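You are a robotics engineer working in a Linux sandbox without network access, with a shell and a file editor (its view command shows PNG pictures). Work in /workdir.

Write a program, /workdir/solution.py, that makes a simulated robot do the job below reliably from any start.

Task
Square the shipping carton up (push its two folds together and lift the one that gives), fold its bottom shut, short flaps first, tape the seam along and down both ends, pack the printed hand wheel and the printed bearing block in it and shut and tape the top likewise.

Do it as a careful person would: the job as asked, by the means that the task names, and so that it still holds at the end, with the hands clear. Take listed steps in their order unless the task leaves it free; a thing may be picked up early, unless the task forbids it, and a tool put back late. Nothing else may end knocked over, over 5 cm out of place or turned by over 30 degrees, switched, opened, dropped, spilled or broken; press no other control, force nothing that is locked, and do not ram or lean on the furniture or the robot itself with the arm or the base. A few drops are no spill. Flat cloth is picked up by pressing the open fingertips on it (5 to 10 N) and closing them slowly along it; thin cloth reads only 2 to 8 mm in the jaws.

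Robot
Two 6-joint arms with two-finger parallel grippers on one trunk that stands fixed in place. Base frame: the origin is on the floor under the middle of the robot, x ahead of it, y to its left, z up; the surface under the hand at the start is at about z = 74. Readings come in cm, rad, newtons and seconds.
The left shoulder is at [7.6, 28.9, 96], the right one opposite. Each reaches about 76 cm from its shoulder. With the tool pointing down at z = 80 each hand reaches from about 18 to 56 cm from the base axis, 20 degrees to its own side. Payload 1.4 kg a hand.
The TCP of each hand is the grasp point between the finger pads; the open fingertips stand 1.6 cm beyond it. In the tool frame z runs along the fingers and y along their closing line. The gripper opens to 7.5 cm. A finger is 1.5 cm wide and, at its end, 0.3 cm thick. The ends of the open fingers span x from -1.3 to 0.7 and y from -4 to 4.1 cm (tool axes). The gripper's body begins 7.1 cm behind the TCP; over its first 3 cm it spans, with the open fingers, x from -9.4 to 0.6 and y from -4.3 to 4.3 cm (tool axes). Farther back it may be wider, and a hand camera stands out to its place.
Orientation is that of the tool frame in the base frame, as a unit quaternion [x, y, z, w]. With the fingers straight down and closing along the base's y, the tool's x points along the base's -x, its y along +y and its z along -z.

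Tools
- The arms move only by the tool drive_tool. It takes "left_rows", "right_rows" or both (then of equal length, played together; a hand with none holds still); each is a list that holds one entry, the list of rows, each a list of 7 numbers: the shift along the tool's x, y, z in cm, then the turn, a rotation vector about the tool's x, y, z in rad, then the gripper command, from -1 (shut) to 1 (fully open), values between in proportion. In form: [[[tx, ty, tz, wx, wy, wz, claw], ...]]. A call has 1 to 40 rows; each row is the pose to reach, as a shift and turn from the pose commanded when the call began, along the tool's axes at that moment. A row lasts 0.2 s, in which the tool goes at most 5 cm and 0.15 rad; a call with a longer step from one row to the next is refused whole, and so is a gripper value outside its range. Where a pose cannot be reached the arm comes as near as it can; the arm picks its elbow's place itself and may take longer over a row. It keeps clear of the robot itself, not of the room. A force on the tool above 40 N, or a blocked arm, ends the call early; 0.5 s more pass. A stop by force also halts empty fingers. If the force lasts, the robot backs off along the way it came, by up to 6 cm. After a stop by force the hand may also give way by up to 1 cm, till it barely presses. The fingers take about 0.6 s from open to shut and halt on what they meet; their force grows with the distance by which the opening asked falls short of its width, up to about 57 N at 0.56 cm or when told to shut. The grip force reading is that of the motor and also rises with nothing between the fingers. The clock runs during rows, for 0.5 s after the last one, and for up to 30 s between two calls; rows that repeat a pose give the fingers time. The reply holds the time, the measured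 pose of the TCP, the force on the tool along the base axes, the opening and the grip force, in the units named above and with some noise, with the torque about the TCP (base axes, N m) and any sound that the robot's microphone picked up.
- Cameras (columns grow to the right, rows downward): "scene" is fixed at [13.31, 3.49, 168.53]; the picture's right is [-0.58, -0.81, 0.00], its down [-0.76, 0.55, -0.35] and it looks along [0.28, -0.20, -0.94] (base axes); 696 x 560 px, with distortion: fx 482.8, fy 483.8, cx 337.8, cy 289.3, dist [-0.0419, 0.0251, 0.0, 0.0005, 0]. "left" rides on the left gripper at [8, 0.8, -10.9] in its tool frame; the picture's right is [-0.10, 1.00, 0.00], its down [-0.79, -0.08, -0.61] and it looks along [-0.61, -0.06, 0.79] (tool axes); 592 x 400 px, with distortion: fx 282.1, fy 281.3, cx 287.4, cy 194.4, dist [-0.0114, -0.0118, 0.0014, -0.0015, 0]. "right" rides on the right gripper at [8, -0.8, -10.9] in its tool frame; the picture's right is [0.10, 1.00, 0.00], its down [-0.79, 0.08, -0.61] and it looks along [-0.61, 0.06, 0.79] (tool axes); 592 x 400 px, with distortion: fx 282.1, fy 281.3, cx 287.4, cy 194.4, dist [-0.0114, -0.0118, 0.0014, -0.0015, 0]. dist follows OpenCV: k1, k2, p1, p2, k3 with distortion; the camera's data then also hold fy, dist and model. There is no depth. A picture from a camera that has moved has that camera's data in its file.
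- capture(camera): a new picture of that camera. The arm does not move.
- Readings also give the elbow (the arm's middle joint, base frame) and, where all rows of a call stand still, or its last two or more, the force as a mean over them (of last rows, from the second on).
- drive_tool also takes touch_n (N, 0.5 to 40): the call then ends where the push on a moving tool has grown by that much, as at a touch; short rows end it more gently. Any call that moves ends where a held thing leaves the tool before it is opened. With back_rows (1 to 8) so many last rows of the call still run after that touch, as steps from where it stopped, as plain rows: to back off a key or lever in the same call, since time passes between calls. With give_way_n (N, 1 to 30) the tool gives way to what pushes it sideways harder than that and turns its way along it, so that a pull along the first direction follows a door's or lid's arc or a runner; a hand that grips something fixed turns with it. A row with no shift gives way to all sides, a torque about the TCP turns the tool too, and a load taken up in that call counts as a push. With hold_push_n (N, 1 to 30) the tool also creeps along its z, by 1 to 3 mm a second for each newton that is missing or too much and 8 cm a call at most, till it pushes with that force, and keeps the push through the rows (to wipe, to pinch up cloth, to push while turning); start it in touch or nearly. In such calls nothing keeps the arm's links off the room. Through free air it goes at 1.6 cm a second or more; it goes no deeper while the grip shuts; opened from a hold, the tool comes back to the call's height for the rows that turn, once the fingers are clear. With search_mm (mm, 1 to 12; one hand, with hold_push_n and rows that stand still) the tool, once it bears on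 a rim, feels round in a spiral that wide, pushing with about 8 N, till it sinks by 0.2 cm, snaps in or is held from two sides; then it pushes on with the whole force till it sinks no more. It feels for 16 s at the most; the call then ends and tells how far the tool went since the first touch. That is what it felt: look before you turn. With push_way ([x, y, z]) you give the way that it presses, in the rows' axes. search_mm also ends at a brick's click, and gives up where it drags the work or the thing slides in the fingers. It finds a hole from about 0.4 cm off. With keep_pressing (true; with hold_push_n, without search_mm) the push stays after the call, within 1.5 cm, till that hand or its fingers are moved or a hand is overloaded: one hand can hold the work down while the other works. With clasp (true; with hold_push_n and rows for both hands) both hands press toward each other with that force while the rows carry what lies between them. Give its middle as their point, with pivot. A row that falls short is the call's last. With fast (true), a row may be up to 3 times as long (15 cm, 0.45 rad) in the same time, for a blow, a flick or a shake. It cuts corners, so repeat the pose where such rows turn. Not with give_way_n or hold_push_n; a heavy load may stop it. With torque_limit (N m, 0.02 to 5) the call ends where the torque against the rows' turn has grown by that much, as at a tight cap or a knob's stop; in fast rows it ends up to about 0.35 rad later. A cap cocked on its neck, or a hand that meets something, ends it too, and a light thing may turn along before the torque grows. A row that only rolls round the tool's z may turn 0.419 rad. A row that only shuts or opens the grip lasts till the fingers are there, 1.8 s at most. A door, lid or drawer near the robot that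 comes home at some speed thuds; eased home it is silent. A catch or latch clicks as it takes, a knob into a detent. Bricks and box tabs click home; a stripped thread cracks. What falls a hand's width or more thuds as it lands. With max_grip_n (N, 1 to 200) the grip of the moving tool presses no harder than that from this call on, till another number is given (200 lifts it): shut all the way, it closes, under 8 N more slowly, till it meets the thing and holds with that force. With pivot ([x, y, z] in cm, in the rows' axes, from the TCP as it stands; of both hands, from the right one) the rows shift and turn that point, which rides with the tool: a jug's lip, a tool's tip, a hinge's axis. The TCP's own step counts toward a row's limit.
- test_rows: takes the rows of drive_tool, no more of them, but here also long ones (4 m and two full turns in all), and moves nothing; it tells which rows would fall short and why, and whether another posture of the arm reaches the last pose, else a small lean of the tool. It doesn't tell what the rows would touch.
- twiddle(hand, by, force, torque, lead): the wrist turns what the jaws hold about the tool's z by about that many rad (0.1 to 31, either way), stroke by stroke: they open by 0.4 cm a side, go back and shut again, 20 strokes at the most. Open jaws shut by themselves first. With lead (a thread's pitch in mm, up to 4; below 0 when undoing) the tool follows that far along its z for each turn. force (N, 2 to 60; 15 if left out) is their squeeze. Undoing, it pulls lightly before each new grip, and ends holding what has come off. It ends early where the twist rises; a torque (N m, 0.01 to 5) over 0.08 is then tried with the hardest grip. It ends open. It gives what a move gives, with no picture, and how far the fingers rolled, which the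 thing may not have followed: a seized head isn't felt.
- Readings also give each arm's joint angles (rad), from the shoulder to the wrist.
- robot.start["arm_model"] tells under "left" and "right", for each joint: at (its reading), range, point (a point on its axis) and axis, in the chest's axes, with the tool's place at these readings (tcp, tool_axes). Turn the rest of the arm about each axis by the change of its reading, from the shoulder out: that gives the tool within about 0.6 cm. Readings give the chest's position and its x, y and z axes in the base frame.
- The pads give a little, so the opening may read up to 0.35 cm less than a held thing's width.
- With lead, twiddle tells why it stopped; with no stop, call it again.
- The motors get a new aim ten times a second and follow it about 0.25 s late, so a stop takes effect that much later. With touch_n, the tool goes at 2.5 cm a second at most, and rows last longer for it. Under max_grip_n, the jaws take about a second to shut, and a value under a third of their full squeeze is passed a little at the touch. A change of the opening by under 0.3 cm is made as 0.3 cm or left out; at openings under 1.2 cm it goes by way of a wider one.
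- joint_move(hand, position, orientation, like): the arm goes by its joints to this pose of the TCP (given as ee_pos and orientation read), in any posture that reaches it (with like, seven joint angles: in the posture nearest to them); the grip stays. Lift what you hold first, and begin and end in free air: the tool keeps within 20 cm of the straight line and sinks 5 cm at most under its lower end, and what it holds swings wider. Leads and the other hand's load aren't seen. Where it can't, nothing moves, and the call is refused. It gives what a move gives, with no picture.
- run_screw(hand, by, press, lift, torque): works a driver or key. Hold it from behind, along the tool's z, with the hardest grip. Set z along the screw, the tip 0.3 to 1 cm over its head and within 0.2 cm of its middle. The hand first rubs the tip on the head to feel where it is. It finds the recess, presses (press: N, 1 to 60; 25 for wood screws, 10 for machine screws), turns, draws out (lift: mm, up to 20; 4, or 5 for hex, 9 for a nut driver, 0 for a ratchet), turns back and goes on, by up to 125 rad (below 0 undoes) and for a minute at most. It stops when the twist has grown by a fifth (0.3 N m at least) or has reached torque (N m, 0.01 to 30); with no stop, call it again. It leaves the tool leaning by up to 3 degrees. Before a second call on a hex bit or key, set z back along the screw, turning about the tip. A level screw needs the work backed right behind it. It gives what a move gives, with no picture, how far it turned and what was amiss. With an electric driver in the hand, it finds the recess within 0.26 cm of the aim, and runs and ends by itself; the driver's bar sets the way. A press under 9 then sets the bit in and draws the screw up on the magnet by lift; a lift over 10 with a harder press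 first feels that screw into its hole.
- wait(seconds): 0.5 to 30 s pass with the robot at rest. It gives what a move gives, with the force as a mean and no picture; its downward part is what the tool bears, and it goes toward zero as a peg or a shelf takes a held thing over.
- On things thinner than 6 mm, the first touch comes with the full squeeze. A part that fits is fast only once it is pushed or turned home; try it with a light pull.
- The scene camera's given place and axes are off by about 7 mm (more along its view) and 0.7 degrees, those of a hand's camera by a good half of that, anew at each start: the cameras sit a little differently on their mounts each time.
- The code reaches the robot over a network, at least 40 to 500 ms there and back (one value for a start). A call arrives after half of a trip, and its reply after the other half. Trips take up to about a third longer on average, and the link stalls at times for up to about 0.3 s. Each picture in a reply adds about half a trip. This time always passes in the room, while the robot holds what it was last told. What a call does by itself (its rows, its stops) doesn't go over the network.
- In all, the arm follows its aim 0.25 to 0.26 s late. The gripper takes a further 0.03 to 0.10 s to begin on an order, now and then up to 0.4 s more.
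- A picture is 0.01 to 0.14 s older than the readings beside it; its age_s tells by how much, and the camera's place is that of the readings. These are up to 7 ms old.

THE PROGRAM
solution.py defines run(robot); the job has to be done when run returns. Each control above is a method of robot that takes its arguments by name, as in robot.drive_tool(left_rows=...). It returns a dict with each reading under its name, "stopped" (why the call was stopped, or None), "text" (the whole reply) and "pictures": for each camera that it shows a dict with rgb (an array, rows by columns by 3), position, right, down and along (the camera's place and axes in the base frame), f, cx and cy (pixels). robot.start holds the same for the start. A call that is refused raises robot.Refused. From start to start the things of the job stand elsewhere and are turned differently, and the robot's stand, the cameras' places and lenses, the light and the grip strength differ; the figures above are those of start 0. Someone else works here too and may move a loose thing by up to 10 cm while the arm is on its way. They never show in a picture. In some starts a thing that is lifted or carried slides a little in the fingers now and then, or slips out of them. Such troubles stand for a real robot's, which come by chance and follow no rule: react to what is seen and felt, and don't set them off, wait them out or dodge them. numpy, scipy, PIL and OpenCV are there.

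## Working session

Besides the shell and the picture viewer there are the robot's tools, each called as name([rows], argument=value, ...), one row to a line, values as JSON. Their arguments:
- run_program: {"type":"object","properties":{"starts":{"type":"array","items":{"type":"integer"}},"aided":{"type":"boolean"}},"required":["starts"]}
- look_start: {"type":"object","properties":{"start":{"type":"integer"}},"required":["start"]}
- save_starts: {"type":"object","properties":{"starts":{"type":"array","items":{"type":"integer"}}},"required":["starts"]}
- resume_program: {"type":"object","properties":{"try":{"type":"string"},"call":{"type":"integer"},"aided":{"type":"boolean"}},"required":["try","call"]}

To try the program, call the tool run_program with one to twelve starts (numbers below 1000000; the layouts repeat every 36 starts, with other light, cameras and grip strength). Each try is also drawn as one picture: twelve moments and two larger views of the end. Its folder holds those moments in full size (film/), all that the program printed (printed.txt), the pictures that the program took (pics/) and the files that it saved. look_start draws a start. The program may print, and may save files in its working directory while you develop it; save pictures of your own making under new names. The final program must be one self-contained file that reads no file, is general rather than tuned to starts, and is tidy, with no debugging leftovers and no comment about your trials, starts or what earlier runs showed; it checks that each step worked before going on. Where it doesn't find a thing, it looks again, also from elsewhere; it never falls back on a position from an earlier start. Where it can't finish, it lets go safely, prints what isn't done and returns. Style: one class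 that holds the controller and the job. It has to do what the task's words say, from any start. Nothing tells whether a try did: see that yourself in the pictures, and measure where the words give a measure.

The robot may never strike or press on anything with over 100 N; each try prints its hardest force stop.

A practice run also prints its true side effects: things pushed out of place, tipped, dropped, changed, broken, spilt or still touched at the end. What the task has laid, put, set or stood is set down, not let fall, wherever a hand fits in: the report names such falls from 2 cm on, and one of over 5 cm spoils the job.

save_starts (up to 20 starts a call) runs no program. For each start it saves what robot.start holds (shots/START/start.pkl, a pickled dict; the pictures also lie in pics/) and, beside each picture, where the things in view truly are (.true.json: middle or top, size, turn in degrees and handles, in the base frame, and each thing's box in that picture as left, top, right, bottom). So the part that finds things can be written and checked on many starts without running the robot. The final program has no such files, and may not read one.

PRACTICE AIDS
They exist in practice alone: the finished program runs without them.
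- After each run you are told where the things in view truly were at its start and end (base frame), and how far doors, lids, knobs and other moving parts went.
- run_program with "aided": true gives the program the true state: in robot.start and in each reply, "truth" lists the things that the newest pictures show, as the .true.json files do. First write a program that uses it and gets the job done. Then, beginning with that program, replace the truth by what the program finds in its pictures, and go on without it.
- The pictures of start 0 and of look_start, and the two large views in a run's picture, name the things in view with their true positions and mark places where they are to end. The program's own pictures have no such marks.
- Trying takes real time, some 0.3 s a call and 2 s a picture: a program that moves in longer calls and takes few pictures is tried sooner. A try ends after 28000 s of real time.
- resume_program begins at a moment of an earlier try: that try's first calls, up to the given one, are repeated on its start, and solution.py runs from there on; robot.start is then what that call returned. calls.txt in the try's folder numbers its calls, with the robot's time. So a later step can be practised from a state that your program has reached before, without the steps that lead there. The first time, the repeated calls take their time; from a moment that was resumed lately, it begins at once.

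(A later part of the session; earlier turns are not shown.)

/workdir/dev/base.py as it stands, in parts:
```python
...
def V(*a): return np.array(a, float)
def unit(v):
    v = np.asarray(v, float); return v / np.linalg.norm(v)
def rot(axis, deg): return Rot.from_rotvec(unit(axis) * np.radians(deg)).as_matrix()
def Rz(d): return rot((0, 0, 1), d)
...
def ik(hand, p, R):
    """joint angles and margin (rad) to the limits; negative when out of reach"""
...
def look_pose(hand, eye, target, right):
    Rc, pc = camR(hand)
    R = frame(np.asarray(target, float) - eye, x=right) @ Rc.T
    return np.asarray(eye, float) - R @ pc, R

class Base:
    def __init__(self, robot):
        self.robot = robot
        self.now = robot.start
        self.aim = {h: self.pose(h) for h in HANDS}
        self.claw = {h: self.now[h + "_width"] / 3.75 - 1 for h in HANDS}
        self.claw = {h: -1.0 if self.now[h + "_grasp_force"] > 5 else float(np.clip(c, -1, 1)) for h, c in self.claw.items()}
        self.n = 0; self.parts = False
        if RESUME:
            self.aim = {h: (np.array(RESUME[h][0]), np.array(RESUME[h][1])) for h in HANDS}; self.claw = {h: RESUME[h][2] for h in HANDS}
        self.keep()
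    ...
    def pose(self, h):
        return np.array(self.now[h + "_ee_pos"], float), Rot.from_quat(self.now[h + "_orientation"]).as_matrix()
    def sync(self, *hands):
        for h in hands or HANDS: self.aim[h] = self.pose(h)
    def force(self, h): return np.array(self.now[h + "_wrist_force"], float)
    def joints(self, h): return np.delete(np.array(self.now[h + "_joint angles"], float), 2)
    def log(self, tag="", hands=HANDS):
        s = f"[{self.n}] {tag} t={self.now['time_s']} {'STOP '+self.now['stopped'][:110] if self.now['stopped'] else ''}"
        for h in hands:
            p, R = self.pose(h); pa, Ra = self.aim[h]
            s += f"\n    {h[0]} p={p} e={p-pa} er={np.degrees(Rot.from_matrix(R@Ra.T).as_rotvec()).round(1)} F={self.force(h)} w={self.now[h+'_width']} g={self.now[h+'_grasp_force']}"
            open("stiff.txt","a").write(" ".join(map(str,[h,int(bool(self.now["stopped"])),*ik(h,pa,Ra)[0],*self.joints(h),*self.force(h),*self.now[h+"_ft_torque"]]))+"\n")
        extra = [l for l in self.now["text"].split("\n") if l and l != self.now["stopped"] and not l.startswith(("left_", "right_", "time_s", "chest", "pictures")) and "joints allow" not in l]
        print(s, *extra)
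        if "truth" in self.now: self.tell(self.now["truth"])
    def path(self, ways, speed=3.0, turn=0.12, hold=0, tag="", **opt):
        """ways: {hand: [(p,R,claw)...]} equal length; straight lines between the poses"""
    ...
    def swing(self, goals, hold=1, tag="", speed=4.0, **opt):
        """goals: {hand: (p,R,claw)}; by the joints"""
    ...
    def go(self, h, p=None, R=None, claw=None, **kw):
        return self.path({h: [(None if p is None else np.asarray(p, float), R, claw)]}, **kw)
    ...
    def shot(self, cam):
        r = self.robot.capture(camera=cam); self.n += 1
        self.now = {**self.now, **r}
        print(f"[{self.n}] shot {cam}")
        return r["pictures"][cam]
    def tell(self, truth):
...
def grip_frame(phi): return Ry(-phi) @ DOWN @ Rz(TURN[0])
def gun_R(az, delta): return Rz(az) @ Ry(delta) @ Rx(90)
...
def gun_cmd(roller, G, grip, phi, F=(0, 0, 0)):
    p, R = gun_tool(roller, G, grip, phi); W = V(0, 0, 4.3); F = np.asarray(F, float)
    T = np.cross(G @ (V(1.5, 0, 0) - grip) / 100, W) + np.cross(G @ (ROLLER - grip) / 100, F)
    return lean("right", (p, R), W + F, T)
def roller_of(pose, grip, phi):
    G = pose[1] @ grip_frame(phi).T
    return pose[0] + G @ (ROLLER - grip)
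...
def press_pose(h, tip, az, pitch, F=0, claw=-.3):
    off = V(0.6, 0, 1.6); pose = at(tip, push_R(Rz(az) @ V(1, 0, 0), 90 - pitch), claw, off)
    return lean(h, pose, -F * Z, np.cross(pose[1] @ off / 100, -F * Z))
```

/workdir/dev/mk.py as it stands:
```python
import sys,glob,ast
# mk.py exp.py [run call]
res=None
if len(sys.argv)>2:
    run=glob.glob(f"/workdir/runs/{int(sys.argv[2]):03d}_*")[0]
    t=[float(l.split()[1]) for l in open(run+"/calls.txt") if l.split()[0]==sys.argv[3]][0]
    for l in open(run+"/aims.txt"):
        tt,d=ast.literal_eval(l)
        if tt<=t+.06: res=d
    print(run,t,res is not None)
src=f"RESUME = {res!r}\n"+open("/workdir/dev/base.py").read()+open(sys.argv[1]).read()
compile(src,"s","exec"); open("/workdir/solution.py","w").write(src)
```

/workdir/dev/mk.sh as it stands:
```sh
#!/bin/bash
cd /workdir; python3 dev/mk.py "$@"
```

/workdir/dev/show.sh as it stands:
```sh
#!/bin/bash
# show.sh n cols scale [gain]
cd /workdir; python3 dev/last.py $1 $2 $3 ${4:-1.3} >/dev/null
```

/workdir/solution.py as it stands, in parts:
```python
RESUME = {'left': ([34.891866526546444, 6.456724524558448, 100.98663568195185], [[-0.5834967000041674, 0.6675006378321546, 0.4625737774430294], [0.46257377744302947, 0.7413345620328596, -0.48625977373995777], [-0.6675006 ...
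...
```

View /workdir/start0/pics/000_scene.png

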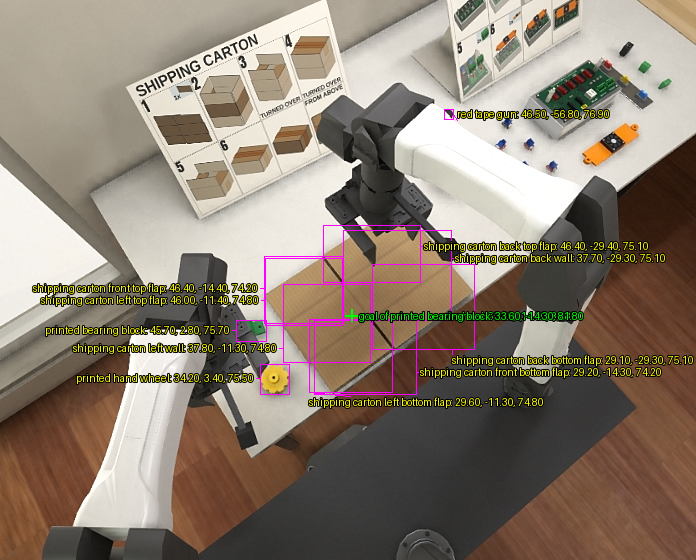

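```bash
cd /workdir; cat > dev/e17.py <<'EOF'
def run(robot):
    b = Base(robot); b.log("start")
    if b.now["right_width"]<1: return
    c=V(44.05,-9.15,91.4); az=-12; e=Rz(az)@V(1,0,0); n=np.cross(e,Z)
    phi=10; grip=V(-6.5,-1.85,-0.5)
    B=np.column_stack([e,n,Z]); corr=np.zeros(3)
    def meas():
        r=B.T@(roller_of(b.pose("right"),grip,phi)-c); G=b.pose("right")[1]@grip_frame(phi).T
        return r, np.degrees(np.arctan2(-G[2,0],G[:,0]@e))
    def g(u,z,d,F=(0,0),free=(1,1,1),it=1,**kw):
        for k in range(it):
            t=V(u,0,z)
            if not b.path({"right":[gun_cmd(c+B@(t+corr),gun_R(az,d),grip,phi,F[0]*e+F[1]*Z)]},**{"hold":1,"speed":.7,**kw}): raise SystemError
            r,dd=meas(); print("   roller",r,"delta",dd.round(),"corr",corr)
            err=(t-r)*V(*free); corr[:]=np.clip(corr+.7*err,-4,4)
            if np.abs(err).max()<.3: break
    s=c+5*e-5*n; a=az-60
    b.swing({"left":press_pose("left",s+5*Z,a,45,0,-.6)})
    b.path({"left":[press_pose("left",s+.3*Z,a,45,0,-.6),press_pose("left",s,a,45,12,-.6)]},speed=1,hold=1)
    g(-9.5,1.8,42,(-1,-6),free=(1,1,0),it=2)
    g(-10.5,2.2,38,(-1,-3),free=(1,1,0),it=2)
    g(-11.5,2.2,36,(-1,0),free=(1,1,0),it=2)
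    g(-13.5,1.8,35,(-1,0),it=3); b.shot("scene")
    g(-13.5,-1.2,35,(0,-1),it=3); b.shot("scene")
    g(-12.0,-1.4,35,(3,-1),free=(0,1,1),it=2); b.shot("scene")
    g(-12.0,-3.5,35,(4,-2),free=(0,1,1),it=1)
    g(-12.0,-6,35,(4,-2),free=(0,1,1),it=2); b.shot("scene")
    g(-12.0,-6,45,(3,-2),free=(0,1,1))
    g(-12.0,-6,55,(2,-2),free=(0,1,1))
    g(-12.0,-7,62,(1,-3),free=(0,1,1))
    g(-16.0,-6,60,(0,0)); b.shot("scene")
    g(-16.0,6,60,(0,0),speed=2)
    b.path({"left":[press_pose("left",s+3*Z,a,45,0,-.6),press_pose("left",s+8*Z-16*n-10*e,a,45,0,1)]},speed=1.5); b.shot("scene"); b.shot("left")
EOF
dev/mk.sh dev/e17.py 33 116; tail -5 runs/033_start27/calls.txt
```

```text
/workdir/runs/033_start27 325.5 True
112 321.2 s drive_tool
113 321.3 s capture
114 325.3 s drive_tool
115 325.4 s capture
116 325.5 s capture
```

resume_program(try="033_start27", call=116, aided=true)

```text
start 27: the program ran to its end; ended at 363 s after 27 calls; force stops 0; side effects: tape gun is still touched; picture: runs/035_start27/film.png
truly, at the start (base frame, cm): shipping carton middle [43.2, -5.5, 74.2], turned -90.0 degrees; printed hand wheel middle [33.0, 9.2, 75.5], turned 38.0 degrees; shipping carton inside top [39.0, -5.5, 81.8], turned -90.0 degrees; printed bearing block middle [57.3, 16.7, 75.7], turned 49.0 degrees; shipping carton back bottom flap middle [34.6, -20.5, 75.1], turned to 0.0 degrees (shut 90.0, open 0.0); shipping carton front bottom flap middle [34.6, -5.5, 74.2], turned to 0.0 degrees (shut 90.0, open 0.0); shipping carton left bottom flap middle [35.0, -2.5, 74.8], turned to 0.0 degrees (shut 90.0, open 0.0); shipping carton back wall middle [43.2, -20.5, 75.1], turned to 178.0 degrees (shut 90.0, open 0.0); shipping carton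 left wall middle [43.2, -2.5, 74.8], turned to 2.0 degrees (shut 90.0, open 0.0); shipping carton back top flap middle [51.8, -20.5, 75.1], turned to 0.0 degrees (shut 90.0, open 0.0); shipping carton front top flap middle [51.8, -5.5, 74.2], turned to 0.0 degrees (shut 90.0, open 0.0); shipping carton left top flap middle [51.4, -2.5, 74.8], turned to 0.0 degrees (shut 90.0, open 0.0); red tape gun middle [46.6, -44.1, 76.9], turned 10.0 degrees
truly, at the end (base frame, cm): shipping carton middle [45.6, -1.4, 86.4], turned 175.0 degrees; printed hand wheel middle [33.0, 9.2, 75.5], turned 38.0 degrees; shipping carton inside top [44.9, -9.1, 90.6], turned 175.0 degrees; red tape gun middle [25.9, -5.6, 110.6], turned -9.0 degrees; shipping carton front bottom flap middle [45.3, -5.2, 91.3], turned to 88.1 degrees (shut 90.0, open 0.0); shipping carton right bottom flap middle [37.7, -8.5, 90.8], turned to 89.9 degrees (shut 90.0, open 0.0); shipping carton left bottom flap middle [51.5, -9.5, 90.8], turned to 89.9 degrees (shut 90.0, open 0.0); shipping carton right wall middle [34.0, -8.1, 86.4], turned to 87.5 degrees (shut 90.0, open 0.0); shipping carton back bottom flap middle [43.9, -12.8, 91.2], turned to 90.2 degrees (shut 90.0, open 0.0); shipping carton front top flap middle [45.6, -1.5, 77.8], turned to 1.5 degrees (shut 90.0, open 0.0); shipping carton left wall middle [55.2, -10.0, 86.4], turned to 87.5 degrees (shut 90.0, open 0.0); shipping carton right top flap middle [34.0, -8.0, 78.2], turned to 0.0 degrees (shut 90.0, open 0.0); shipping carton back wall middle [43.6, -16.6, 86.4], turned to 92.5 degrees (shut 90.0, open 0.0); shipping carton left top flap middle [55.2, -10.0, 78.2], turned to -0.0 degrees (shut 90.0, open 0.0)
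truly, parts that move: shipping carton back bottom flap turns from 90 (shut) to 0 (open) degrees: 0 at the start, 0 to 90.3 on the way, 90.2 at the end; shipping carton front bottom flap turns from 90 (shut) to 0 (open) degrees: 0 at the start, 0 to 88.1 on the way, 88.1 at the end; shipping carton left bottom flap turns from 90 (shut) to 0 (open) degrees: 0 at the start, 0 to 90 on the way, 89.9 at the end; shipping carton back wall turns from 90 (shut) to 0 (open) degrees: 178 at the start, 92.5 to 178 on the way, 92.5 at the end; shipping carton left wall turns from 90 (shut) to 0 (open) degrees: 2 at the start, 2 to 87.5 on the way, 87.5 at the end; shipping carton back top flap turns from 90 (shut) to 0 (open) degrees: 0 at the start, 0 to 0 on the way, 0 at the end; shipping carton front top flap turns from 90 (shut) to 0 (open) degrees: 0 at the start, 0 to 2.3 on the way, 1.5 at the end; shipping carton left top flap turns from 90 (shut) to 0 (open) degrees: 0 at the start, 0 to 0 on the way, -0 at the end
bW=92 rW=88 f_b=88 l_b=90 b_b=90 r_b=90 f_t=2 r_t=0 red tape gun@[24.6, -4.8, 98.5] y-11.0 t88
   roller [-12.01   0.12  -3.63] delta 37.0 corr [ 0.51 -0.08  0.75]
[17]  t=348.1 
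    r p=[ 18.18  -3.05 100.2 ] e=[-1.2   0.4  -2.12] er=[-1.3  6.7  3.3] F=[-4.4 -0.1 -0.2] w=2.18 g=58.4
      truth: C@[46.3, -1.8, 86.4] y171.0 t90 lW=88 bW=92 rW=88 f_b=88 l_b=90 b_b=90 r_b=90 f_t=2 r_t=0 red tape gun@[24.7, -4.8, 96.0] y-10.0 t88
   roller [-11.97   0.05  -6.14] delta 37.0 corr [ 0.51 -0.16  0.84]
[18] shot scene
[19]  t=350.2 
    r p=[ 20.96  -3.74 102.73] e=[-1.05 -0.01 -2.54] er=[-2.8  6.8  1.6] F=[-1.5 -2.7 -7. ] w=2.18 g=58.1
      truth: C@[46.3, -1.9, 86.4] y171.0 t90 lW=88 bW=92 rW=88 f_b=88 l_b=90 b_b=90 r_b=90 f_t=2 r_t=0 red tape gun@[26.9, -5.6, 97.5] y-12.0 t88
   roller [-11.64   0.45  -5.71] delta 46.0 corr [ 0.51 -0.19  0.95]
[20]  t=351.9 
    r p=[ 23.53  -3.72 105.  ] e=[-1.48  0.13 -1.98] er=[-1.3  7.2  2.8] F=[-7.  -0.1 -2.2] w=2.18 g=58.2
      truth: C@[46.4, -1.8, 86.4] y171.0 t90 lW=88 bW=92 rW=88 f_b=88 l_b=90 b_b=90 r_b=90 f_t=2 r_t=0 red tape gun@[28.6, -5.1, 98.9] y-8.0 t91
   roller [-12.42  -0.95  -5.37] delta 56.0 corr [ 0.51 -0.51  0.74]
[21]  t=353.5 
    r p=[ 24.94  -4.45 104.8 ] e=[-1.83  0.51 -0.72] er=[0.2 5.2 4.5] F=[-9.5 -0.7  0.7] w=2.18 g=58.4
      truth: C@[46.8, -1.6, 86.4] y174.0 t90 lW=88 bW=92 rW=88 f_b=88 l_b=90 b_b=90 r_b=90 f_t=2 r_t=0 red tape gun@[29.3, -5.4, 98.3] y-3.0 t92
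   roller [-13.45  -0.9   -6.55] delta 64.0 corr [0.51 0.16 0.3 ]
[22]  t=355.9 
    r p=[ 21.54  -4.54 105.4 ] e=[-0.41 -0.34 -2.16] er=[-3.1  4.7 -0. ] F=[ 1.4  1.  -2.5] w=2.18 g=57.8
      truth: C@[46.8, -1.7, 86.4] y174.0 t90 lW=88 bW=92 rW=88 f_b=88 l_b=90 b_b=90 r_b=90 f_t=2 r_t=0 red tape gun@[26.6, -6.1, 99.0] y-9.0 t91
   roller [-15.26   0.24  -5.43] delta 60.0 corr [ 0.51  0.78 -0.01]
[23] shot scene
[24]  t=358.0 
    r p=[ 20.9   -4.21 116.94] e=[-0.52 -0.22 -2.21] er=[-3.3  4.4  0. ] F=[ 1.  -1.8 -5.9] w=2.18 g=58.1 heard: snap
      truth: C@[46.8, -1.7, 86.4] y174.0 t90 bW=92 rW=88 f_b=88 l_b=90 b_b=90 r_b=90 f_t=2 r_t=0 red tape gun@[25.9, -5.7, 110.5] y-9.0 t91
   roller [-15.9    0.06   6.14] delta 59.0 corr [-0.01  0.61 -0.41]
[25]  t=362.4 
    l p=[ 43.34  13.13 100.9 ] e=[ 0.03  0.03 -0.06] er=[ 0.2 -0.1  0.1] F=[ 3.2  0.2 -0.1] w=7.48 g=0.0
      truth: C@[45.6, -1.4, 86.4] y175.0 t90 rW=88 bW=92 f_b=88 r_b=90 l_b=90 b_b=90 f_t=2 r_t=0 red tape gun@[25.9, -5.6, 110.6] y-9.0 t91
[26] shot scene
[27] shot left
```

```bash
cd /workdir; grep -v "truth:" runs/035_start27/printed.txt | cut -c1-170; dev/show.sh 7 3 1.0
```

```text
[0] start t=325.5 
    l p=[ 34.87   6.31 100.95] e=[-0.02 -0.15 -0.04] er=[ 0.1 -0.1  0.3] F=[ 0.5 -1.   0. ] w=7.5 g=0.1
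    r p=[ 26.24  -5.06 111.22] e=[1.86 0.86 4.93] er=[  5.1 -16.    1.1] F=[ 2.  -0.3  7.6] w=2.18 g=57.9 taken
[1]  t=327.6 
    l p=[49.64 -4.63 97.85] e=[-0.12 -0.   -0.11] er=[ 0.1 -0.3  0.3] F=[-3.9  1.5 -1.6] w=1.54 g=0.1
[2]  t=330.4 
    l p=[49.41 -4.1  92.61] e=[ 1.71 -1.77  2.34] er=[-5.4 -5.2 -1.2] F=[-3.7  0.8 10.4] w=1.51 g=0.0
[3]  t=332.4 
    r p=[ 21.93  -3.84 109.91] e=[0.7  0.19 2.26] er=[ 2.6 -6.5  0. ] F=[ 2.3 -0.3  3.5] w=2.18 g=58.0 heard: rip, rip
   roller [-9.33 -0.54  2.48] delta 41.0 corr [0. 0. 0.]
[4]  t=333.4 
    r p=[ 21.67  -3.99 109.94] e=[0.64 0.39 2.29] er=[ 2.6 -6.6  0.1] F=[2.  0.  0.1] w=2.18 g=57.6
   roller [-9.52 -0.38  2.54] delta 41.0 corr [-0.12  0.38  0.  ]
[5]  t=334.9 
    r p=[ 19.53  -3.84 109.48] e=[0.15 0.01 0.1 ] er=[-0.2 -1.2 -0.1] F=[ 1.6 -0.9 -1.2] w=2.18 g=58.1
   roller [-10.74  -0.22   2.88] delta 38.0 corr [-0.11  0.64  0.  ]
[6]  t=336.3 
    r p=[ 17.97  -3.65 108.87] e=[-0.3  -0.05 -2.  ] er=[-3.3  3.2  0.4] F=[ 2.3  1.2 -4.5] w=2.18 g=58.6
   roller [-11.99  -0.12   2.58] delta 37.0 corr [0.06 0.8  0.  ]
[7]  t=337.3 
    r p=[ 18.16  -3.74 108.92] e=[-0.44  0.01 -1.98] er=[-3.   3.4  0.7] F=[-1.5  0.7 -4.1] w=2.18 g=58.2
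   roller [-11.81  -0.25   2.61] delta 37.0 corr [0.4  0.88 0.  ]
[8]  t=338.9 
    r p=[ 16.22  -3.63 107.98] e=[-0.31 -0.12 -2.01] er=[-3.6  3.   0.7] F=[ 0.9 -1.  -0.6] w=2.18 g=57.7
   roller [-13.56   0.3    1.83] delta 36.0 corr [0.61 1.05 0.  ]
[9]  t=339.9 
    r p=[ 16.32  -3.46 107.81] e=[-0.3  -0.15 -2.17] er=[-3.8  2.9  0.4] F=[-0.4 -1.1 -2.5] w=2.18 g=58.0
   roller [-13.46   0.24   1.7 ] delta 36.0 corr [ 0.66  0.84 -0.02]
[10] shot scene
[11]  t=341.8 
    r p=[ 16.44  -3.54 104.29] e=[-0.39 -0.23 -2.23] er=[-3.5  3.2  0.4] F=[ 0.9 -0.5 -3.9] w=2.18 g=58.0
   roller [-13.4    0.78  -1.88] delta 36.0 corr [0.63 0.68 0.05]
[12]  t=343.0 
    r p=[ 16.49  -2.99 104.77] e=[-0.38 -0.23 -2.22] er=[-3.8  3.1  0.5] F=[ 0.4 -1.8 -5.9] w=2.18 g=58.0
   roller [-13.43   0.24  -1.38] delta 36.0 corr [0.56 0.13 0.53]
[13] shot scene
[14]  t=344.8 
    r p=[ 18.08  -3.11 104.72] e=[-1.08  0.28 -2.56] er=[-2.3  6.6  2.5] F=[-3.2 -1.3 -0.9] w=2.18 g=58.0 heard: rip
   roller [-11.97   0.06  -1.54] delta 37.0 corr [ 0.51 -0.03  0.65]
[15] shot scene
[16]  t=346.5 
    r p=[ 18.1   -3.02 102.66] e=[-1.26  0.52 -2.07] er=[-1.6  6.5  3.3] F=[-2.2 -0.1 -4.8] w=2.18 g=58.3 heard: rip
   roller [-12.01   0.12  -3.63] delta 37.0 corr [ 0.51 -0.08  0.75]
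[17]  t=348.1 
    r p=[ 18.18  -3.05 100.2 ] e=[-1.2   0.4  -2.12] er=[-1.3  6.7  3.3] F=[-4.4 -0.1 -0.2] w=2.18 g=58.4
   roller [-11.97   0.05  -6.14] delta 37.0 corr [ 0.51 -0.16  0.84]
[18] shot scene
[19]  t=350.2 
    r p=[ 20.96  -3.74 102.73] e=[-1.05 -0.01 -2.54] er=[-2.8  6.8  1.6] F=[-1.5 -2.7 -7. ] w=2.18 g=58.1
   roller [-11.64   0.45  -5.71] delta 46.0 corr [ 0.51 -0.19  0.95]
[20]  t=351.9 
    r p=[ 23.53  -3.72 105.  ] e=[-1.48  0.13 -1.98] er=[-1.3  7.2  2.8] F=[-7.  -0.1 -2.2] w=2.18 g=58.2
   roller [-12.42  -0.95  -5.37] delta 56.0 corr [ 0.51 -0.51  0.74]
[21]  t=353.5 
    r p=[ 24.94  -4.45 104.8 ] e=[-1.83  0.51 -0.72] er=[0.2 5.2 4.5] F=[-9.5 -0.7  0.7] w=2.18 g=58.4
   roller [-13.45  -0.9   -6.55] delta 64.0 corr [0.51 0.16 0.3 ]
[22]  t=355.9 
    r p=[ 21.54  -4.54 105.4 ] e=[-0.41 -0.34 -2.16] er=[-3.1  4.7 -0. ] F=[ 1.4  1.  -2.5] w=2.18 g=57.8
   roller [-15.26   0.24  -5.43] delta 60.0 corr [ 0.51  0.78 -0.01]
[23] shot scene
[24]  t=358.0 
    r p=[ 20.9   -4.21 116.94] e=[-0.52 -0.22 -2.21] er=[-3.3  4.4  0. ] F=[ 1.  -1.8 -5.9] w=2.18 g=58.1 heard: snap
   roller [-15.9    0.06   6.14] delta 59.0 corr [-0.01  0.61 -0.41]
[25]  t=362.4 
    l p=[ 43.34  13.13 100.9 ] e=[ 0.03  0.03 -0.06] er=[ 0.2 -0.1  0.1] F=[ 3.2  0.2 -0.1] w=7.48 g=0.0
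[26] shot scene
[27] shot left
```

View /tmp/a.png

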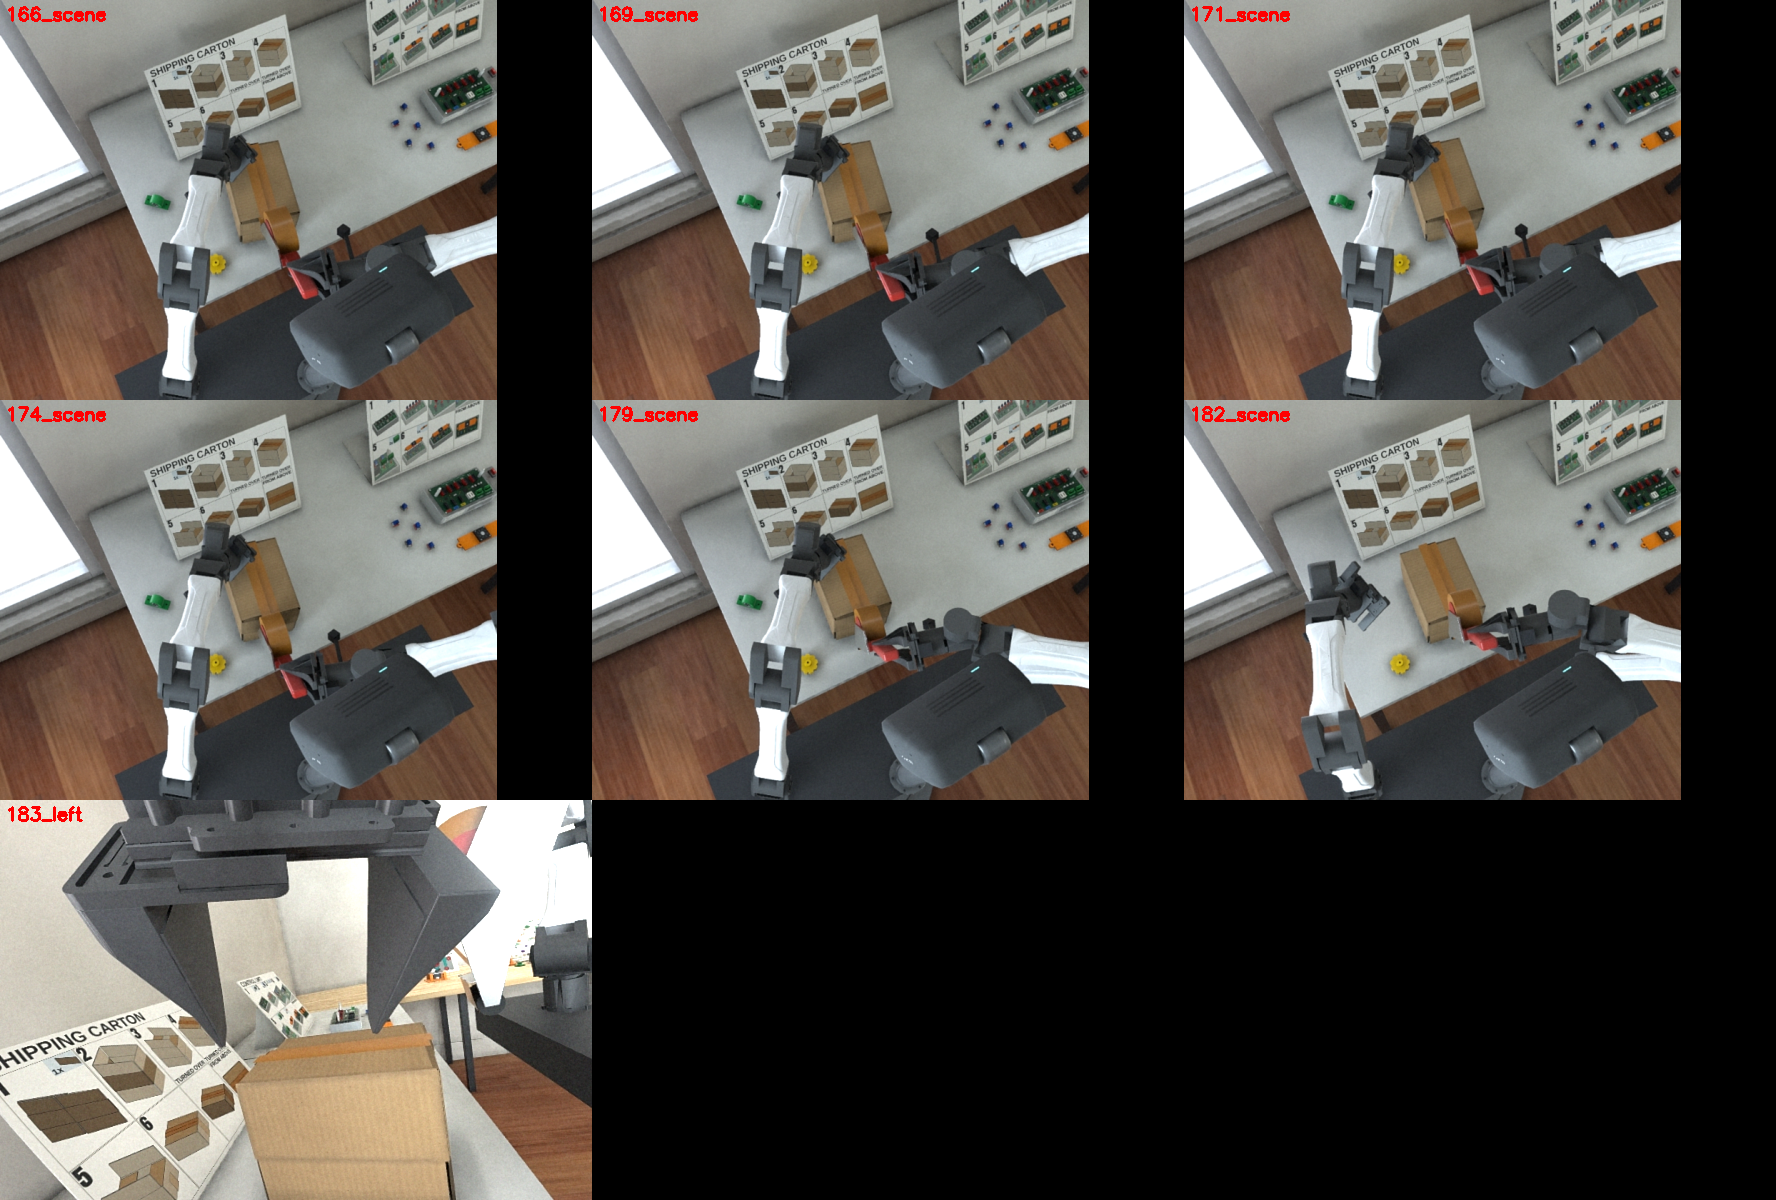

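View /workdir/runs/035_start27/film.png

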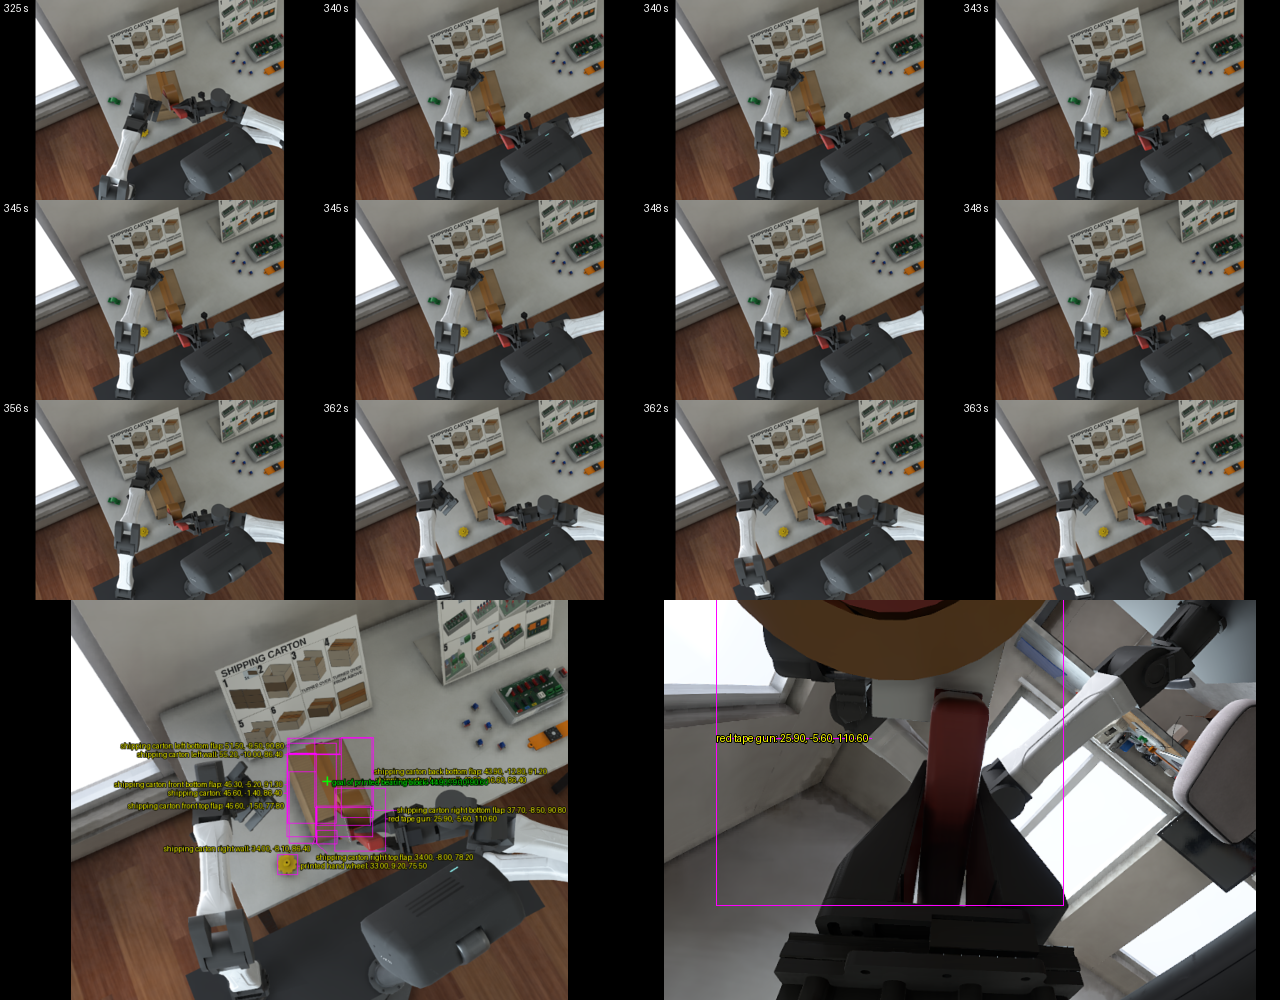

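```bash
cd /workdir; grep -v "truth:" runs/033_start27/printed.txt | cut -c1-170 | tail -42; tail -3 runs/035_start27/calls.txt; cat > /tmp/t.py <<'EOF'
import sys; RESUME=None
exec(open('/workdir/dev/base.py').read())
c=V(44.6,-9,91.4)
for name,tgt,eyes in (("near",V(34,-8,88),[(22,2,92),(22,6,90),(24,6,90),(22,0,96),(20,2,96)]),("far",V(55.2,-10,88),[(62,4,92),(62,8,95),(64,4,98),(60,8,92),(62,0,100),(62,10,90)])):
  for eye in eyes:
    best=[]
    for roll in range(0,360,20):
        d=unit(tgt-V(*eye)); r=rot(d,roll)@unit(np.cross(d,Z))
        p,R=look_pose("left",V(*eye),tgt,r); best.append((round(ik("left",p,R)[1],2),roll,p.round(0).tolist()))
    print(name,eye,sorted(best)[-3:])
EOF
python3 /tmp/t.py
```

```text
    r p=[ 41.12 -48.82  76.43] e=[-0.03  0.13  0.03] er=[-0.2  0.1  0.2] F=[-0.9 -0.3 -0.3] w=5.26 g=0.0
[7]  t=286.9 
    r p=[ 41.15 -48.87  76.41] e=[-0.    0.08  0.01] er=[-0.3  0.   0.2] F=[-0.1 -0.9  0.3] w=2.18 g=57.7
[8]  t=289.5 
    r p=[ 40.96 -49.62  87.79] e=[-0.19 -0.67 -0.61] er=[-2.2  1.1  0.3] F=[-0.7 -0.3 -5.6] w=2.18 g=58.1
[9]  t=296.1 
    r p=[ 49.83 -22.54 116.13] e=[-0.36 -0.37 -1.2 ] er=[-1.   4.9 -1.8] F=[-3.3  4.2 -7.4] w=2.18 g=58.3
[10]  t=299.5 
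    r p=[ 61.94 -12.64 107.19] e=[-0.08 -0.12 -1.05] er=[-1.1  2.9 -1.4] F=[ 4.1 -0.5 -2.8] w=2.18 g=58.2
[11]  t=301.9 
    r p=[ 59.   -12.02 107.14] e=[ 2.26 -0.59 -0.45] er=[-3.5 -8.8 -3. ] F=[-2.2 -0.3 -7.6] w=2.18 g=57.9 heard: rip
   roller [12.13 -0.13 -4.94]
[12]  t=304.5 
    r p=[ 57.07 -11.56 112.95] e=[ 0.5  -0.22 -0.6 ] er=[-1.6 -0.2 -1.9] F=[-5.9  1.4 -6.1] w=2.18 g=58.1 heard: rip, rip
   roller [ 7.22 -0.37  1.52]
[13]  t=306.3 
    r p=[ 56.89 -11.57 115.58] e=[ 0.05 -0.21 -0.81] er=[-1.2  2.3 -1.2] F=[-3.7  0.  -6.1] w=2.18 g=57.9
   roller [ 9.16 -0.29  3.64]
[14]  t=307.7 
    r p=[ 54.79 -11.12 114.98] e=[-0.05 -0.12 -1.02] er=[-0.9  3.2 -1.1] F=[ 6.2 -0.8 -1.1] w=2.18 g=58.1
   roller [ 7.24 -0.13  3.  ]
[15]  t=309.6 
    r p=[ 51.88 -10.75 113.37] e=[-0.23  0.08  0.53] er=[ 0.8 -0.4  0.6] F=[2.8 0.3 5.5] w=2.18 g=57.8 heard: snap, rip
   roller [5.2  0.35 1.26]
[16] shot left
[17]  t=312.9 
    r p=[ 45.69  -9.47 113.68] e=[ 1.29 -0.05  1.67] er=[ 0.6 -7.6 -0.3] F=[ 5.2 -1.6  7.2] w=2.18 g=57.6 heard: rip
   roller [1.85 0.34 1.39]
[18] shot scene
[19] shot left
[20]  t=317.1 
    l p=[ 34.84   6.36 100.88] e=[-0.05 -0.1  -0.11] er=[ 0.1 -0.1 -0. ] F=[ 2.9 -2.6  2.1] w=7.5 g=0.1
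[21] shot left
[22]  t=321.2 
    r p=[ 36.1   -7.29 113.13] e=[1.85 0.28 3.11] er=[  2.  -13.2   0.7] F=[ 2.1 -0.7  9.3] w=2.18 g=58.1 heard: rip, rip
   roller [-2.85 -0.09  1.53]
[23] shot scene
[24]  t=325.3 
    r p=[ 26.28  -5.17 110.92] e=[1.9  0.75 4.63] er=[  4.9 -15.    0.3] F=[2.3 0.2 7.2] w=2.18 g=58.4 heard: rip, rip
   roller [-7.75 -0.08  1.46]
[25] shot scene
[26] shot left
141 362.4 s drive_tool
142 362.5 s capture
143 362.6 s capture
near (22, 2, 92) [(np.float64(1.04), 160, [32.0, -6.0, 88.0]), (np.float64(1.09), 200, [32.0, -6.0, 88.0]), (np.float64(1.14), 180, [32.0, -6.0, 88.0])]
near (22, 6, 90) [(np.float64(0.85), 180, [31.0, -4.0, 88.0]), (np.float64(0.87), 200, [31.0, -4.0, 88.0]), (np.float64(0.87), 220, [31.0, -4.0, 88.0])]
near (24, 6, 90) [(np.float64(0.89), 200, [32.0, -5.0, 88.0]), (np.float64(0.9), 160, [32.0, -5.0, 88.0]), (np.float64(0.91), 180, [32.0, -5.0, 88.0])]
near (22, 0, 96) [(np.float64(0.92), 120, [32.0, -7.0, 89.0]), (np.float64(1.01), 160, [32.0, -7.0, 89.0]), (np.float64(1.15), 140, [32.0, -7.0, 89.0])]
near (20, 2, 96) [(np.float64(0.94), 180, [30.0, -5.0, 90.0]), (np.float64(0.99), 140, [30.0, -5.0, 90.0]), (np.float64(1.11), 160, [30.0, -5.0, 90.0])]
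far (62, 4, 92) [(np.float64(0.25), 260, [57.0, -8.0, 89.0]), (np.float64(0.27), 220, [56.0, -8.0, 88.0]), (np.float64(0.35), 240, [57.0, -8.0, 88.0])]
far (62, 8, 95) [(np.float64(0.16), 260, [58.0, -4.0, 90.0]), (np.float64(0.3), 240, [58.0, -4.0, 90.0]), (np.float64(0.32), 220, [58.0, -4.0, 90.0])]
far (64, 4, 98) [(np.float64(-0.2), 260, [58.0, -6.0, 91.0]), (np.float64(-0.04), 220, [58.0, -6.0, 91.0]), (np.float64(-0.01), 240, [58.0, -6.0, 91.0])]
far (60, 8, 92) [(np.float64(0.39), 260, [57.0, -5.0, 89.0]), (np.float64(0.52), 240, [57.0, -5.0, 89.0]), (np.float64(0.59), 220, [57.0, -5.0, 89.0])]
far (62, 0, 100) [(np.float64(-0.37), 260, [57.0, -8.0, 90.0]), (np.float64(-0.11), 240, [57.0, -8.0, 90.0]), (np.float64(-0.08), 220, [57.0, -8.0, 90.0])]
far (62, 10, 90) [(np.float64(0.48), 260, [58.0, -3.0, 89.0]), (np.float64(0.54), 240, [58.0, -3.0, 89.0]), (np.float64(0.59), 220, [58.0, -3.0, 88.0])]
```

```bash
cd /workdir; cat > dev/e18.py <<'EOF'
def run(robot):
    b = Base(robot); b.log("start")
    def view(eye,tgt,roll):
        d=unit(tgt-V(*eye)); r=rot(d,roll)@unit(np.cross(d,Z))
        return (*look_pose("left",V(*eye),tgt,r),1)
    b.go("right",b.aim["right"][0]+V(4,-22,0),speed=2)
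    b.swing({"left":view((60,17,96),V(55.2,-10,88),220)})
    b.swing({"left":view((65,11,91),V(55.2,-10,88),220)}); b.shot("left")
    b.swing({"left":view((58,19,100),V(55.2,-10,88),220)})
    b.swing({"left":view((24,16,104),V(36,-8,92),180)});b.shot("left")
    b.swing({"left":view((19,8,95),V(34,-8,88),180)}); b.shot("left")
    b.swing({"left":view((24,16,104),V(36,-8,92),180)})
    b.swing({"left":view((44,2,112),V(45,-9,92),180)}); b.shot("left")
EOF
dev/mk.sh dev/e18.py 35 143
```

```text
/workdir/runs/035_start27 362.6 True
```

resume_program(try="035_start27", call=143, aided=true)

```text
start 27: the program crashed; ended at 363 s after 0 calls; force stops 0; side effects: tape gun is still touched; picture: runs/036_start27/film.png
truly, at the start (base frame, cm): shipping carton middle [43.2, -5.5, 74.2], turned -90.0 degrees; printed hand wheel middle [33.0, 9.2, 75.5], turned 38.0 degrees; shipping carton inside top [39.0, -5.5, 81.8], turned -90.0 degrees; printed bearing block middle [57.3, 16.7, 75.7], turned 49.0 degrees; shipping carton back bottom flap middle [34.6, -20.5, 75.1], turned to 0.0 degrees (shut 90.0, open 0.0); shipping carton front bottom flap middle [34.6, -5.5, 74.2], turned to 0.0 degrees (shut 90.0, open 0.0); shipping carton left bottom flap middle [35.0, -2.5, 74.8], turned to 0.0 degrees (shut 90.0, open 0.0); shipping carton back wall middle [43.2, -20.5, 75.1], turned to 178.0 degrees (shut 90.0, open 0.0); shipping carton left wall middle [43.2, -2.5, 74.8], turned to 2.0 degrees (shut 90.0, open 0.0); shipping carton back top flap middle [51.8, -20.5, 75.1], turned to 0.0 degrees (shut 90.0, open 0.0); shipping carton front top flap middle [51.8, -5.5, 74.2], turned to 0.0 degrees (shut 90.0, open 0.0); shipping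 carton left top flap middle [51.4, -2.5, 74.8], turned to 0.0 degrees (shut 90.0, open 0.0); red tape gun middle [46.6, -44.1, 76.9], turned 10.0 degrees
truly, at the end (base frame, cm): shipping carton middle [45.6, -1.4, 86.4], turned 175.0 degrees; printed hand wheel middle [33.0, 9.2, 75.5], turned 38.0 degrees; shipping carton inside top [44.9, -9.1, 90.6], turned 175.0 degrees; red tape gun middle [25.9, -5.6, 110.6], turned -9.0 degrees; shipping carton front bottom flap middle [45.3, -5.2, 91.3], turned to 88.1 degrees (shut 90.0, open 0.0); shipping carton right bottom flap middle [37.7, -8.5, 90.8], turned to 89.9 degrees (shut 90.0, open 0.0); shipping carton left bottom flap middle [51.5, -9.5, 90.8], turned to 89.9 degrees (shut 90.0, open 0.0); shipping carton right wall middle [34.0, -8.1, 86.4], turned to 87.5 degrees (shut 90.0, open 0.0); shipping carton back bottom flap middle [43.9, -12.8, 91.2], turned to 90.2 degrees (shut 90.0, open 0.0); shipping carton front top flap middle [45.6, -1.5, 77.8], turned to 1.5 degrees (shut 90.0, open 0.0); shipping carton left wall middle [55.2, -10.0, 86.4], turned to 87.5 degrees (shut 90.0, open 0.0); shipping carton right top flap middle [34.0, -8.0, 78.2], turned to 0.0 degrees (shut 90.0, open 0.0); shipping carton back wall middle [43.6, -16.6, 86.4], turned to 92.5 degrees (shut 90.0, open 0.0); shipping carton left top flap middle [55.2, -10.0, 78.2], turned to -0.0 degrees (shut 90.0, open 0.0)
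truly, parts that move: shipping carton back bottom flap turns from 90 (shut) to 0 (open) degrees: 0 at the start, 0 to 90.3 on the way, 90.2 at the end; shipping carton front bottom flap turns from 90 (shut) to 0 (open) degrees: 0 at the start, 0 to 88.1 on the way, 88.1 at the end; shipping carton left bottom flap turns from 90 (shut) to 0 (open) degrees: 0 at the start, 0 to 90 on the way, 89.9 at the end; shipping carton back wall turns from 90 (shut) to 0 (open) degrees: 178 at the start, 92.5 to 178 on the way, 92.5 at the end; shipping carton left wall turns from 90 (shut) to 0 (open) degrees: 2 at the start, 2 to 87.5 on the way, 87.5 at the end; shipping carton back top flap turns from 90 (shut) to 0 (open) degrees: 0 at the start, 0 to 0 on the way, 0 at the end; shipping carton front top flap turns from 90 (shut) to 0 (open) degrees: 0 at the start, 0 to 2.3 on the way, 1.5 at the end; shipping carton left top flap turns from 90 (shut) to 0 (open) degrees: 0 at the start, 0 to 0 on the way, -0 at the end
[0] start t=362.6 
    l p=[ 43.32  13.13 100.88] e=[ 0.01  0.03 -0.08] er=[ 0.2 -0.2  0.2] F=[ 3.  -0.4  1.4] w=7.48 g=0.0
    r p=[ 20.87  -4.22 116.98] e=[-0.55 -0.23 -2.17] er=[-3.3  4.3  0.1] F=[ 0.  -0.3 -6.1] w=2.18 g=57.5 taken
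      truth: C@[45.6, -1.4, 86.4] y175.0 t90 rW=88 lW=88 bW=92 f_b=88 r_b=90 l_b=90 b_b=90 f_t=2 r_t=0 l_t=-0 red tape gun@[25.9, -5.6, 110.6] y-9.0 t91
Traceback (most recent call last):
  File "solution.py", line 251, in run
    b.go("right",b.aim["right"][0]+V(4,-22,0),speed=2)
    ~~~~^^^^^^^^^^^^^^^^^^^^^^^^^^^^^^^^^^^^^^^^^^^^^^
  File "solution.py", line 147, in go
    return self.path({h: [(None if p is None else np.asarray(p, float), R, claw)]}, **kw)
           ~~~~~~~~~^^^^^^^^^^^^^^^^^^^^^^^^^^^^^^^^^^^^^^^^^^^^^^^^^^^^^^^^^^^^^^^^^^^^^
  File "solution.py", line 107, in path
    return self.play(rows, tag, **opt)
           ~~~~~~~~~^^^^^^^^^^^^^^^^^^
  File "solution.py", line 111, in play
    if m < -0.01: raise SystemError(f"!! out of reach {h} {tag} {m:.3f} "+str([(r[0],ik(h,r[0],r[1])[0]) for r in rows[h] if ik(h,r[0],r[1])[1]==m][0]))
                  ^^^^^^^^^^^^^^^^^^^^^^^^^^^^^^^^^^^^^^^^^^^^^^^^^^^^^^^^^^^^^^^^^^^^^^^^^^^^^^^^^^^^^^^^^^^^^^^^^^^^^^^^^^^^^^^^^^^^^^^^^^^^^^^^^^^^^^
SystemError: !! out of reach right  -1.337 (array([ 25.42, -25.99, 119.15]), array([-0.73, -0.13,  1.85,  2.87,  0.43,  2.66]))
```

```bash
cd /workdir; python3 - <<'EOF'
s=open('dev/e18.py').read()
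s=s.replace('b.go("right",b.aim["right"][0]+V(4,-22,0),speed=2)','b.swing({"right":gun_cmd(V(50,-34,98),gun_R(-12,50),V(-6.5,-1.85,-0.5),10)},speed=2.5)')
open('dev/e18.py','w').write(s)
EOF
cat > dev/dry.py <<'EOF'
# dry run of solution.py: kinematics only, truth frozen
import numpy as np, runpy, os, sys, io, contextlib
from scipy.spatial.transform import Rotation as Rot
os.chdir("/tmp"); g=runpy.run_path("/workdir/solution.py")
class R:
    class Refused(Exception): pass
    def __init__(s):
        RES=g["RESUME"]; s.p={h:(np.array(RES[h][0]),np.array(RES[h][1])) for h in RES}; s.t=0; s.truth=RES.get("truth") if RES else None; s.start=s.out()
    def out(s):
        d={"time_s":s.t,"stopped":None,"text":"","pictures":{"left":None,"right":None,"scene":None}}
        if g.get("TRUTH"): d["truth"]=g["TRUTH"]
        for h in ("left","right"):
            p,M=s.p[h]; d.update({h+"_ee_pos":p,h+"_orientation":Rot.from_matrix(M).as_quat(),h+"_width":2.2,h+"_grasp_force":0,h+"_wrist_force":[0,0,0],h+"_ft_torque":[0,0,0],h+"_joint angles":np.insert(g["ik"](h,p,M)[0],2,0)})
        return d
    def drive_tool(s,**k):
        for h in ("left","right"):
            if h+"_rows" in k:
                r=k[h+"_rows"][0][-1]; p,M=s.p[h]; s.p[h]=(p+M@np.array(r[:3]),M@Rot.from_rotvec(r[3:6]).as_matrix())
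        return s.out()
    def capture(s,**k): return s.out()
    def wait(s,**k): return s.out()
with contextlib.redirect_stdout(io.StringIO()) as f:
    try: g["run"](R()); msg="dry ok"
    except Exception as e:
        import traceback; tb=traceback.extract_tb(e.__traceback__); msg="DRY FAIL "+repr(e)[:300]+" @ "+" | ".join(t.line[:80] for t in tb[1:3])
print(msg)
EOF
python3 - <<'EOF'
s=open('/workdir/dev/base.py').read()
s=s.replace("""        if "truth" in self.now: self.tell(self.now["truth"])
""","""        if "truth" in self.now: self.tell(self.now["truth"]); open("truth.txt", "a").write(repr((self.now["time_s"], self.now["truth"])) + "\\n")
""")
open('/workdir/dev/base.py','w').write(s)
s=open('/workdir/dev/mk.py').read()
s=s.replace("res=None\n","res=None; truth=None\n").replace("    print(run,t","""    import os
    if os.path.exists(run+"/truth.txt"):
        for l in open(run+"/truth.txt"):
            tt,d=ast.literal_eval(l)
            if tt<=t+.06: truth=d
    print(run,t""").replace('f"RESUME = {res!r}\\n"','f"RESUME = {res!r}\\nTRUTH = {truth!r}\\n"')
open('/workdir/dev/mk.py','w').write(s)
EOF
echo '[ -n "$2" ] && python3 dev/dry.py' >> dev/mk.sh; dev/mk.sh dev/e18.py 35 143
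```

```text
/workdir/runs/035_start27 362.6 True
DRY FAIL SystemError('!! swing goal out of reach right [ 40.06 -31.41 116.46] (array([-0.54,  0.37,  1.25,  2.54,  0.22,  2.93]), np.float64(-1.006560718240483))') @ b.swing({"right":gun_cmd(V(50,-34,98),gun_R(-12,50),V(-6.5,-1.85,-0.5),10)},spee | if ik(h, g[0], g[1])[1] < 0: raise SystemError(f"!! swing goal out of reach {h} 
```

```bash
cd /workdir; sed -i 's/V(50,-34,98),gun_R(-12,50)/V(56,-26,97),gun_R(-20,60)/' dev/e18.py; dev/mk.sh dev/e18.py 35 143
```

```text
/workdir/runs/035_start27 362.6 True
DRY FAIL SystemError('!! swing goal out of reach left [44.55 -4.23 99.99] (array([ 0.8 ,  1.12,  0.24,  1.9 ,  1.67, -0.57]), np.float64(-1.0548278525024777))') @ b.swing({"left":view((44,2,112),V(45,-9,92),180)}); b.shot("left") | if ik(h, g[0], g[1])[1] < 0: raise SystemError(f"!! swing goal out of reach {h} 
```

```bash
cd /workdir; sed -i 's/view((44,2,112),V(45,-9,92),180)/view((34,8,112),V(45,-9,92),180)/' dev/e18.py; dev/mk.sh dev/e18.py 35 143
```

```text
/workdir/runs/035_start27 362.6 True
DRY FAIL SystemError('!! swing goal out of reach left [ 39.1    0.1  102.25] (array([ 0.74,  0.96,  0.24,  1.81,  1.54, -0.16]), np.float64(-0.27737051804779655))') @ b.swing({"left":view((34,8,112),V(45,-9,92),180)}); b.shot("left") | if ik(h, g[0], g[1])[1] < 0: raise SystemError(f"!! swing goal out of reach {h} 
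```

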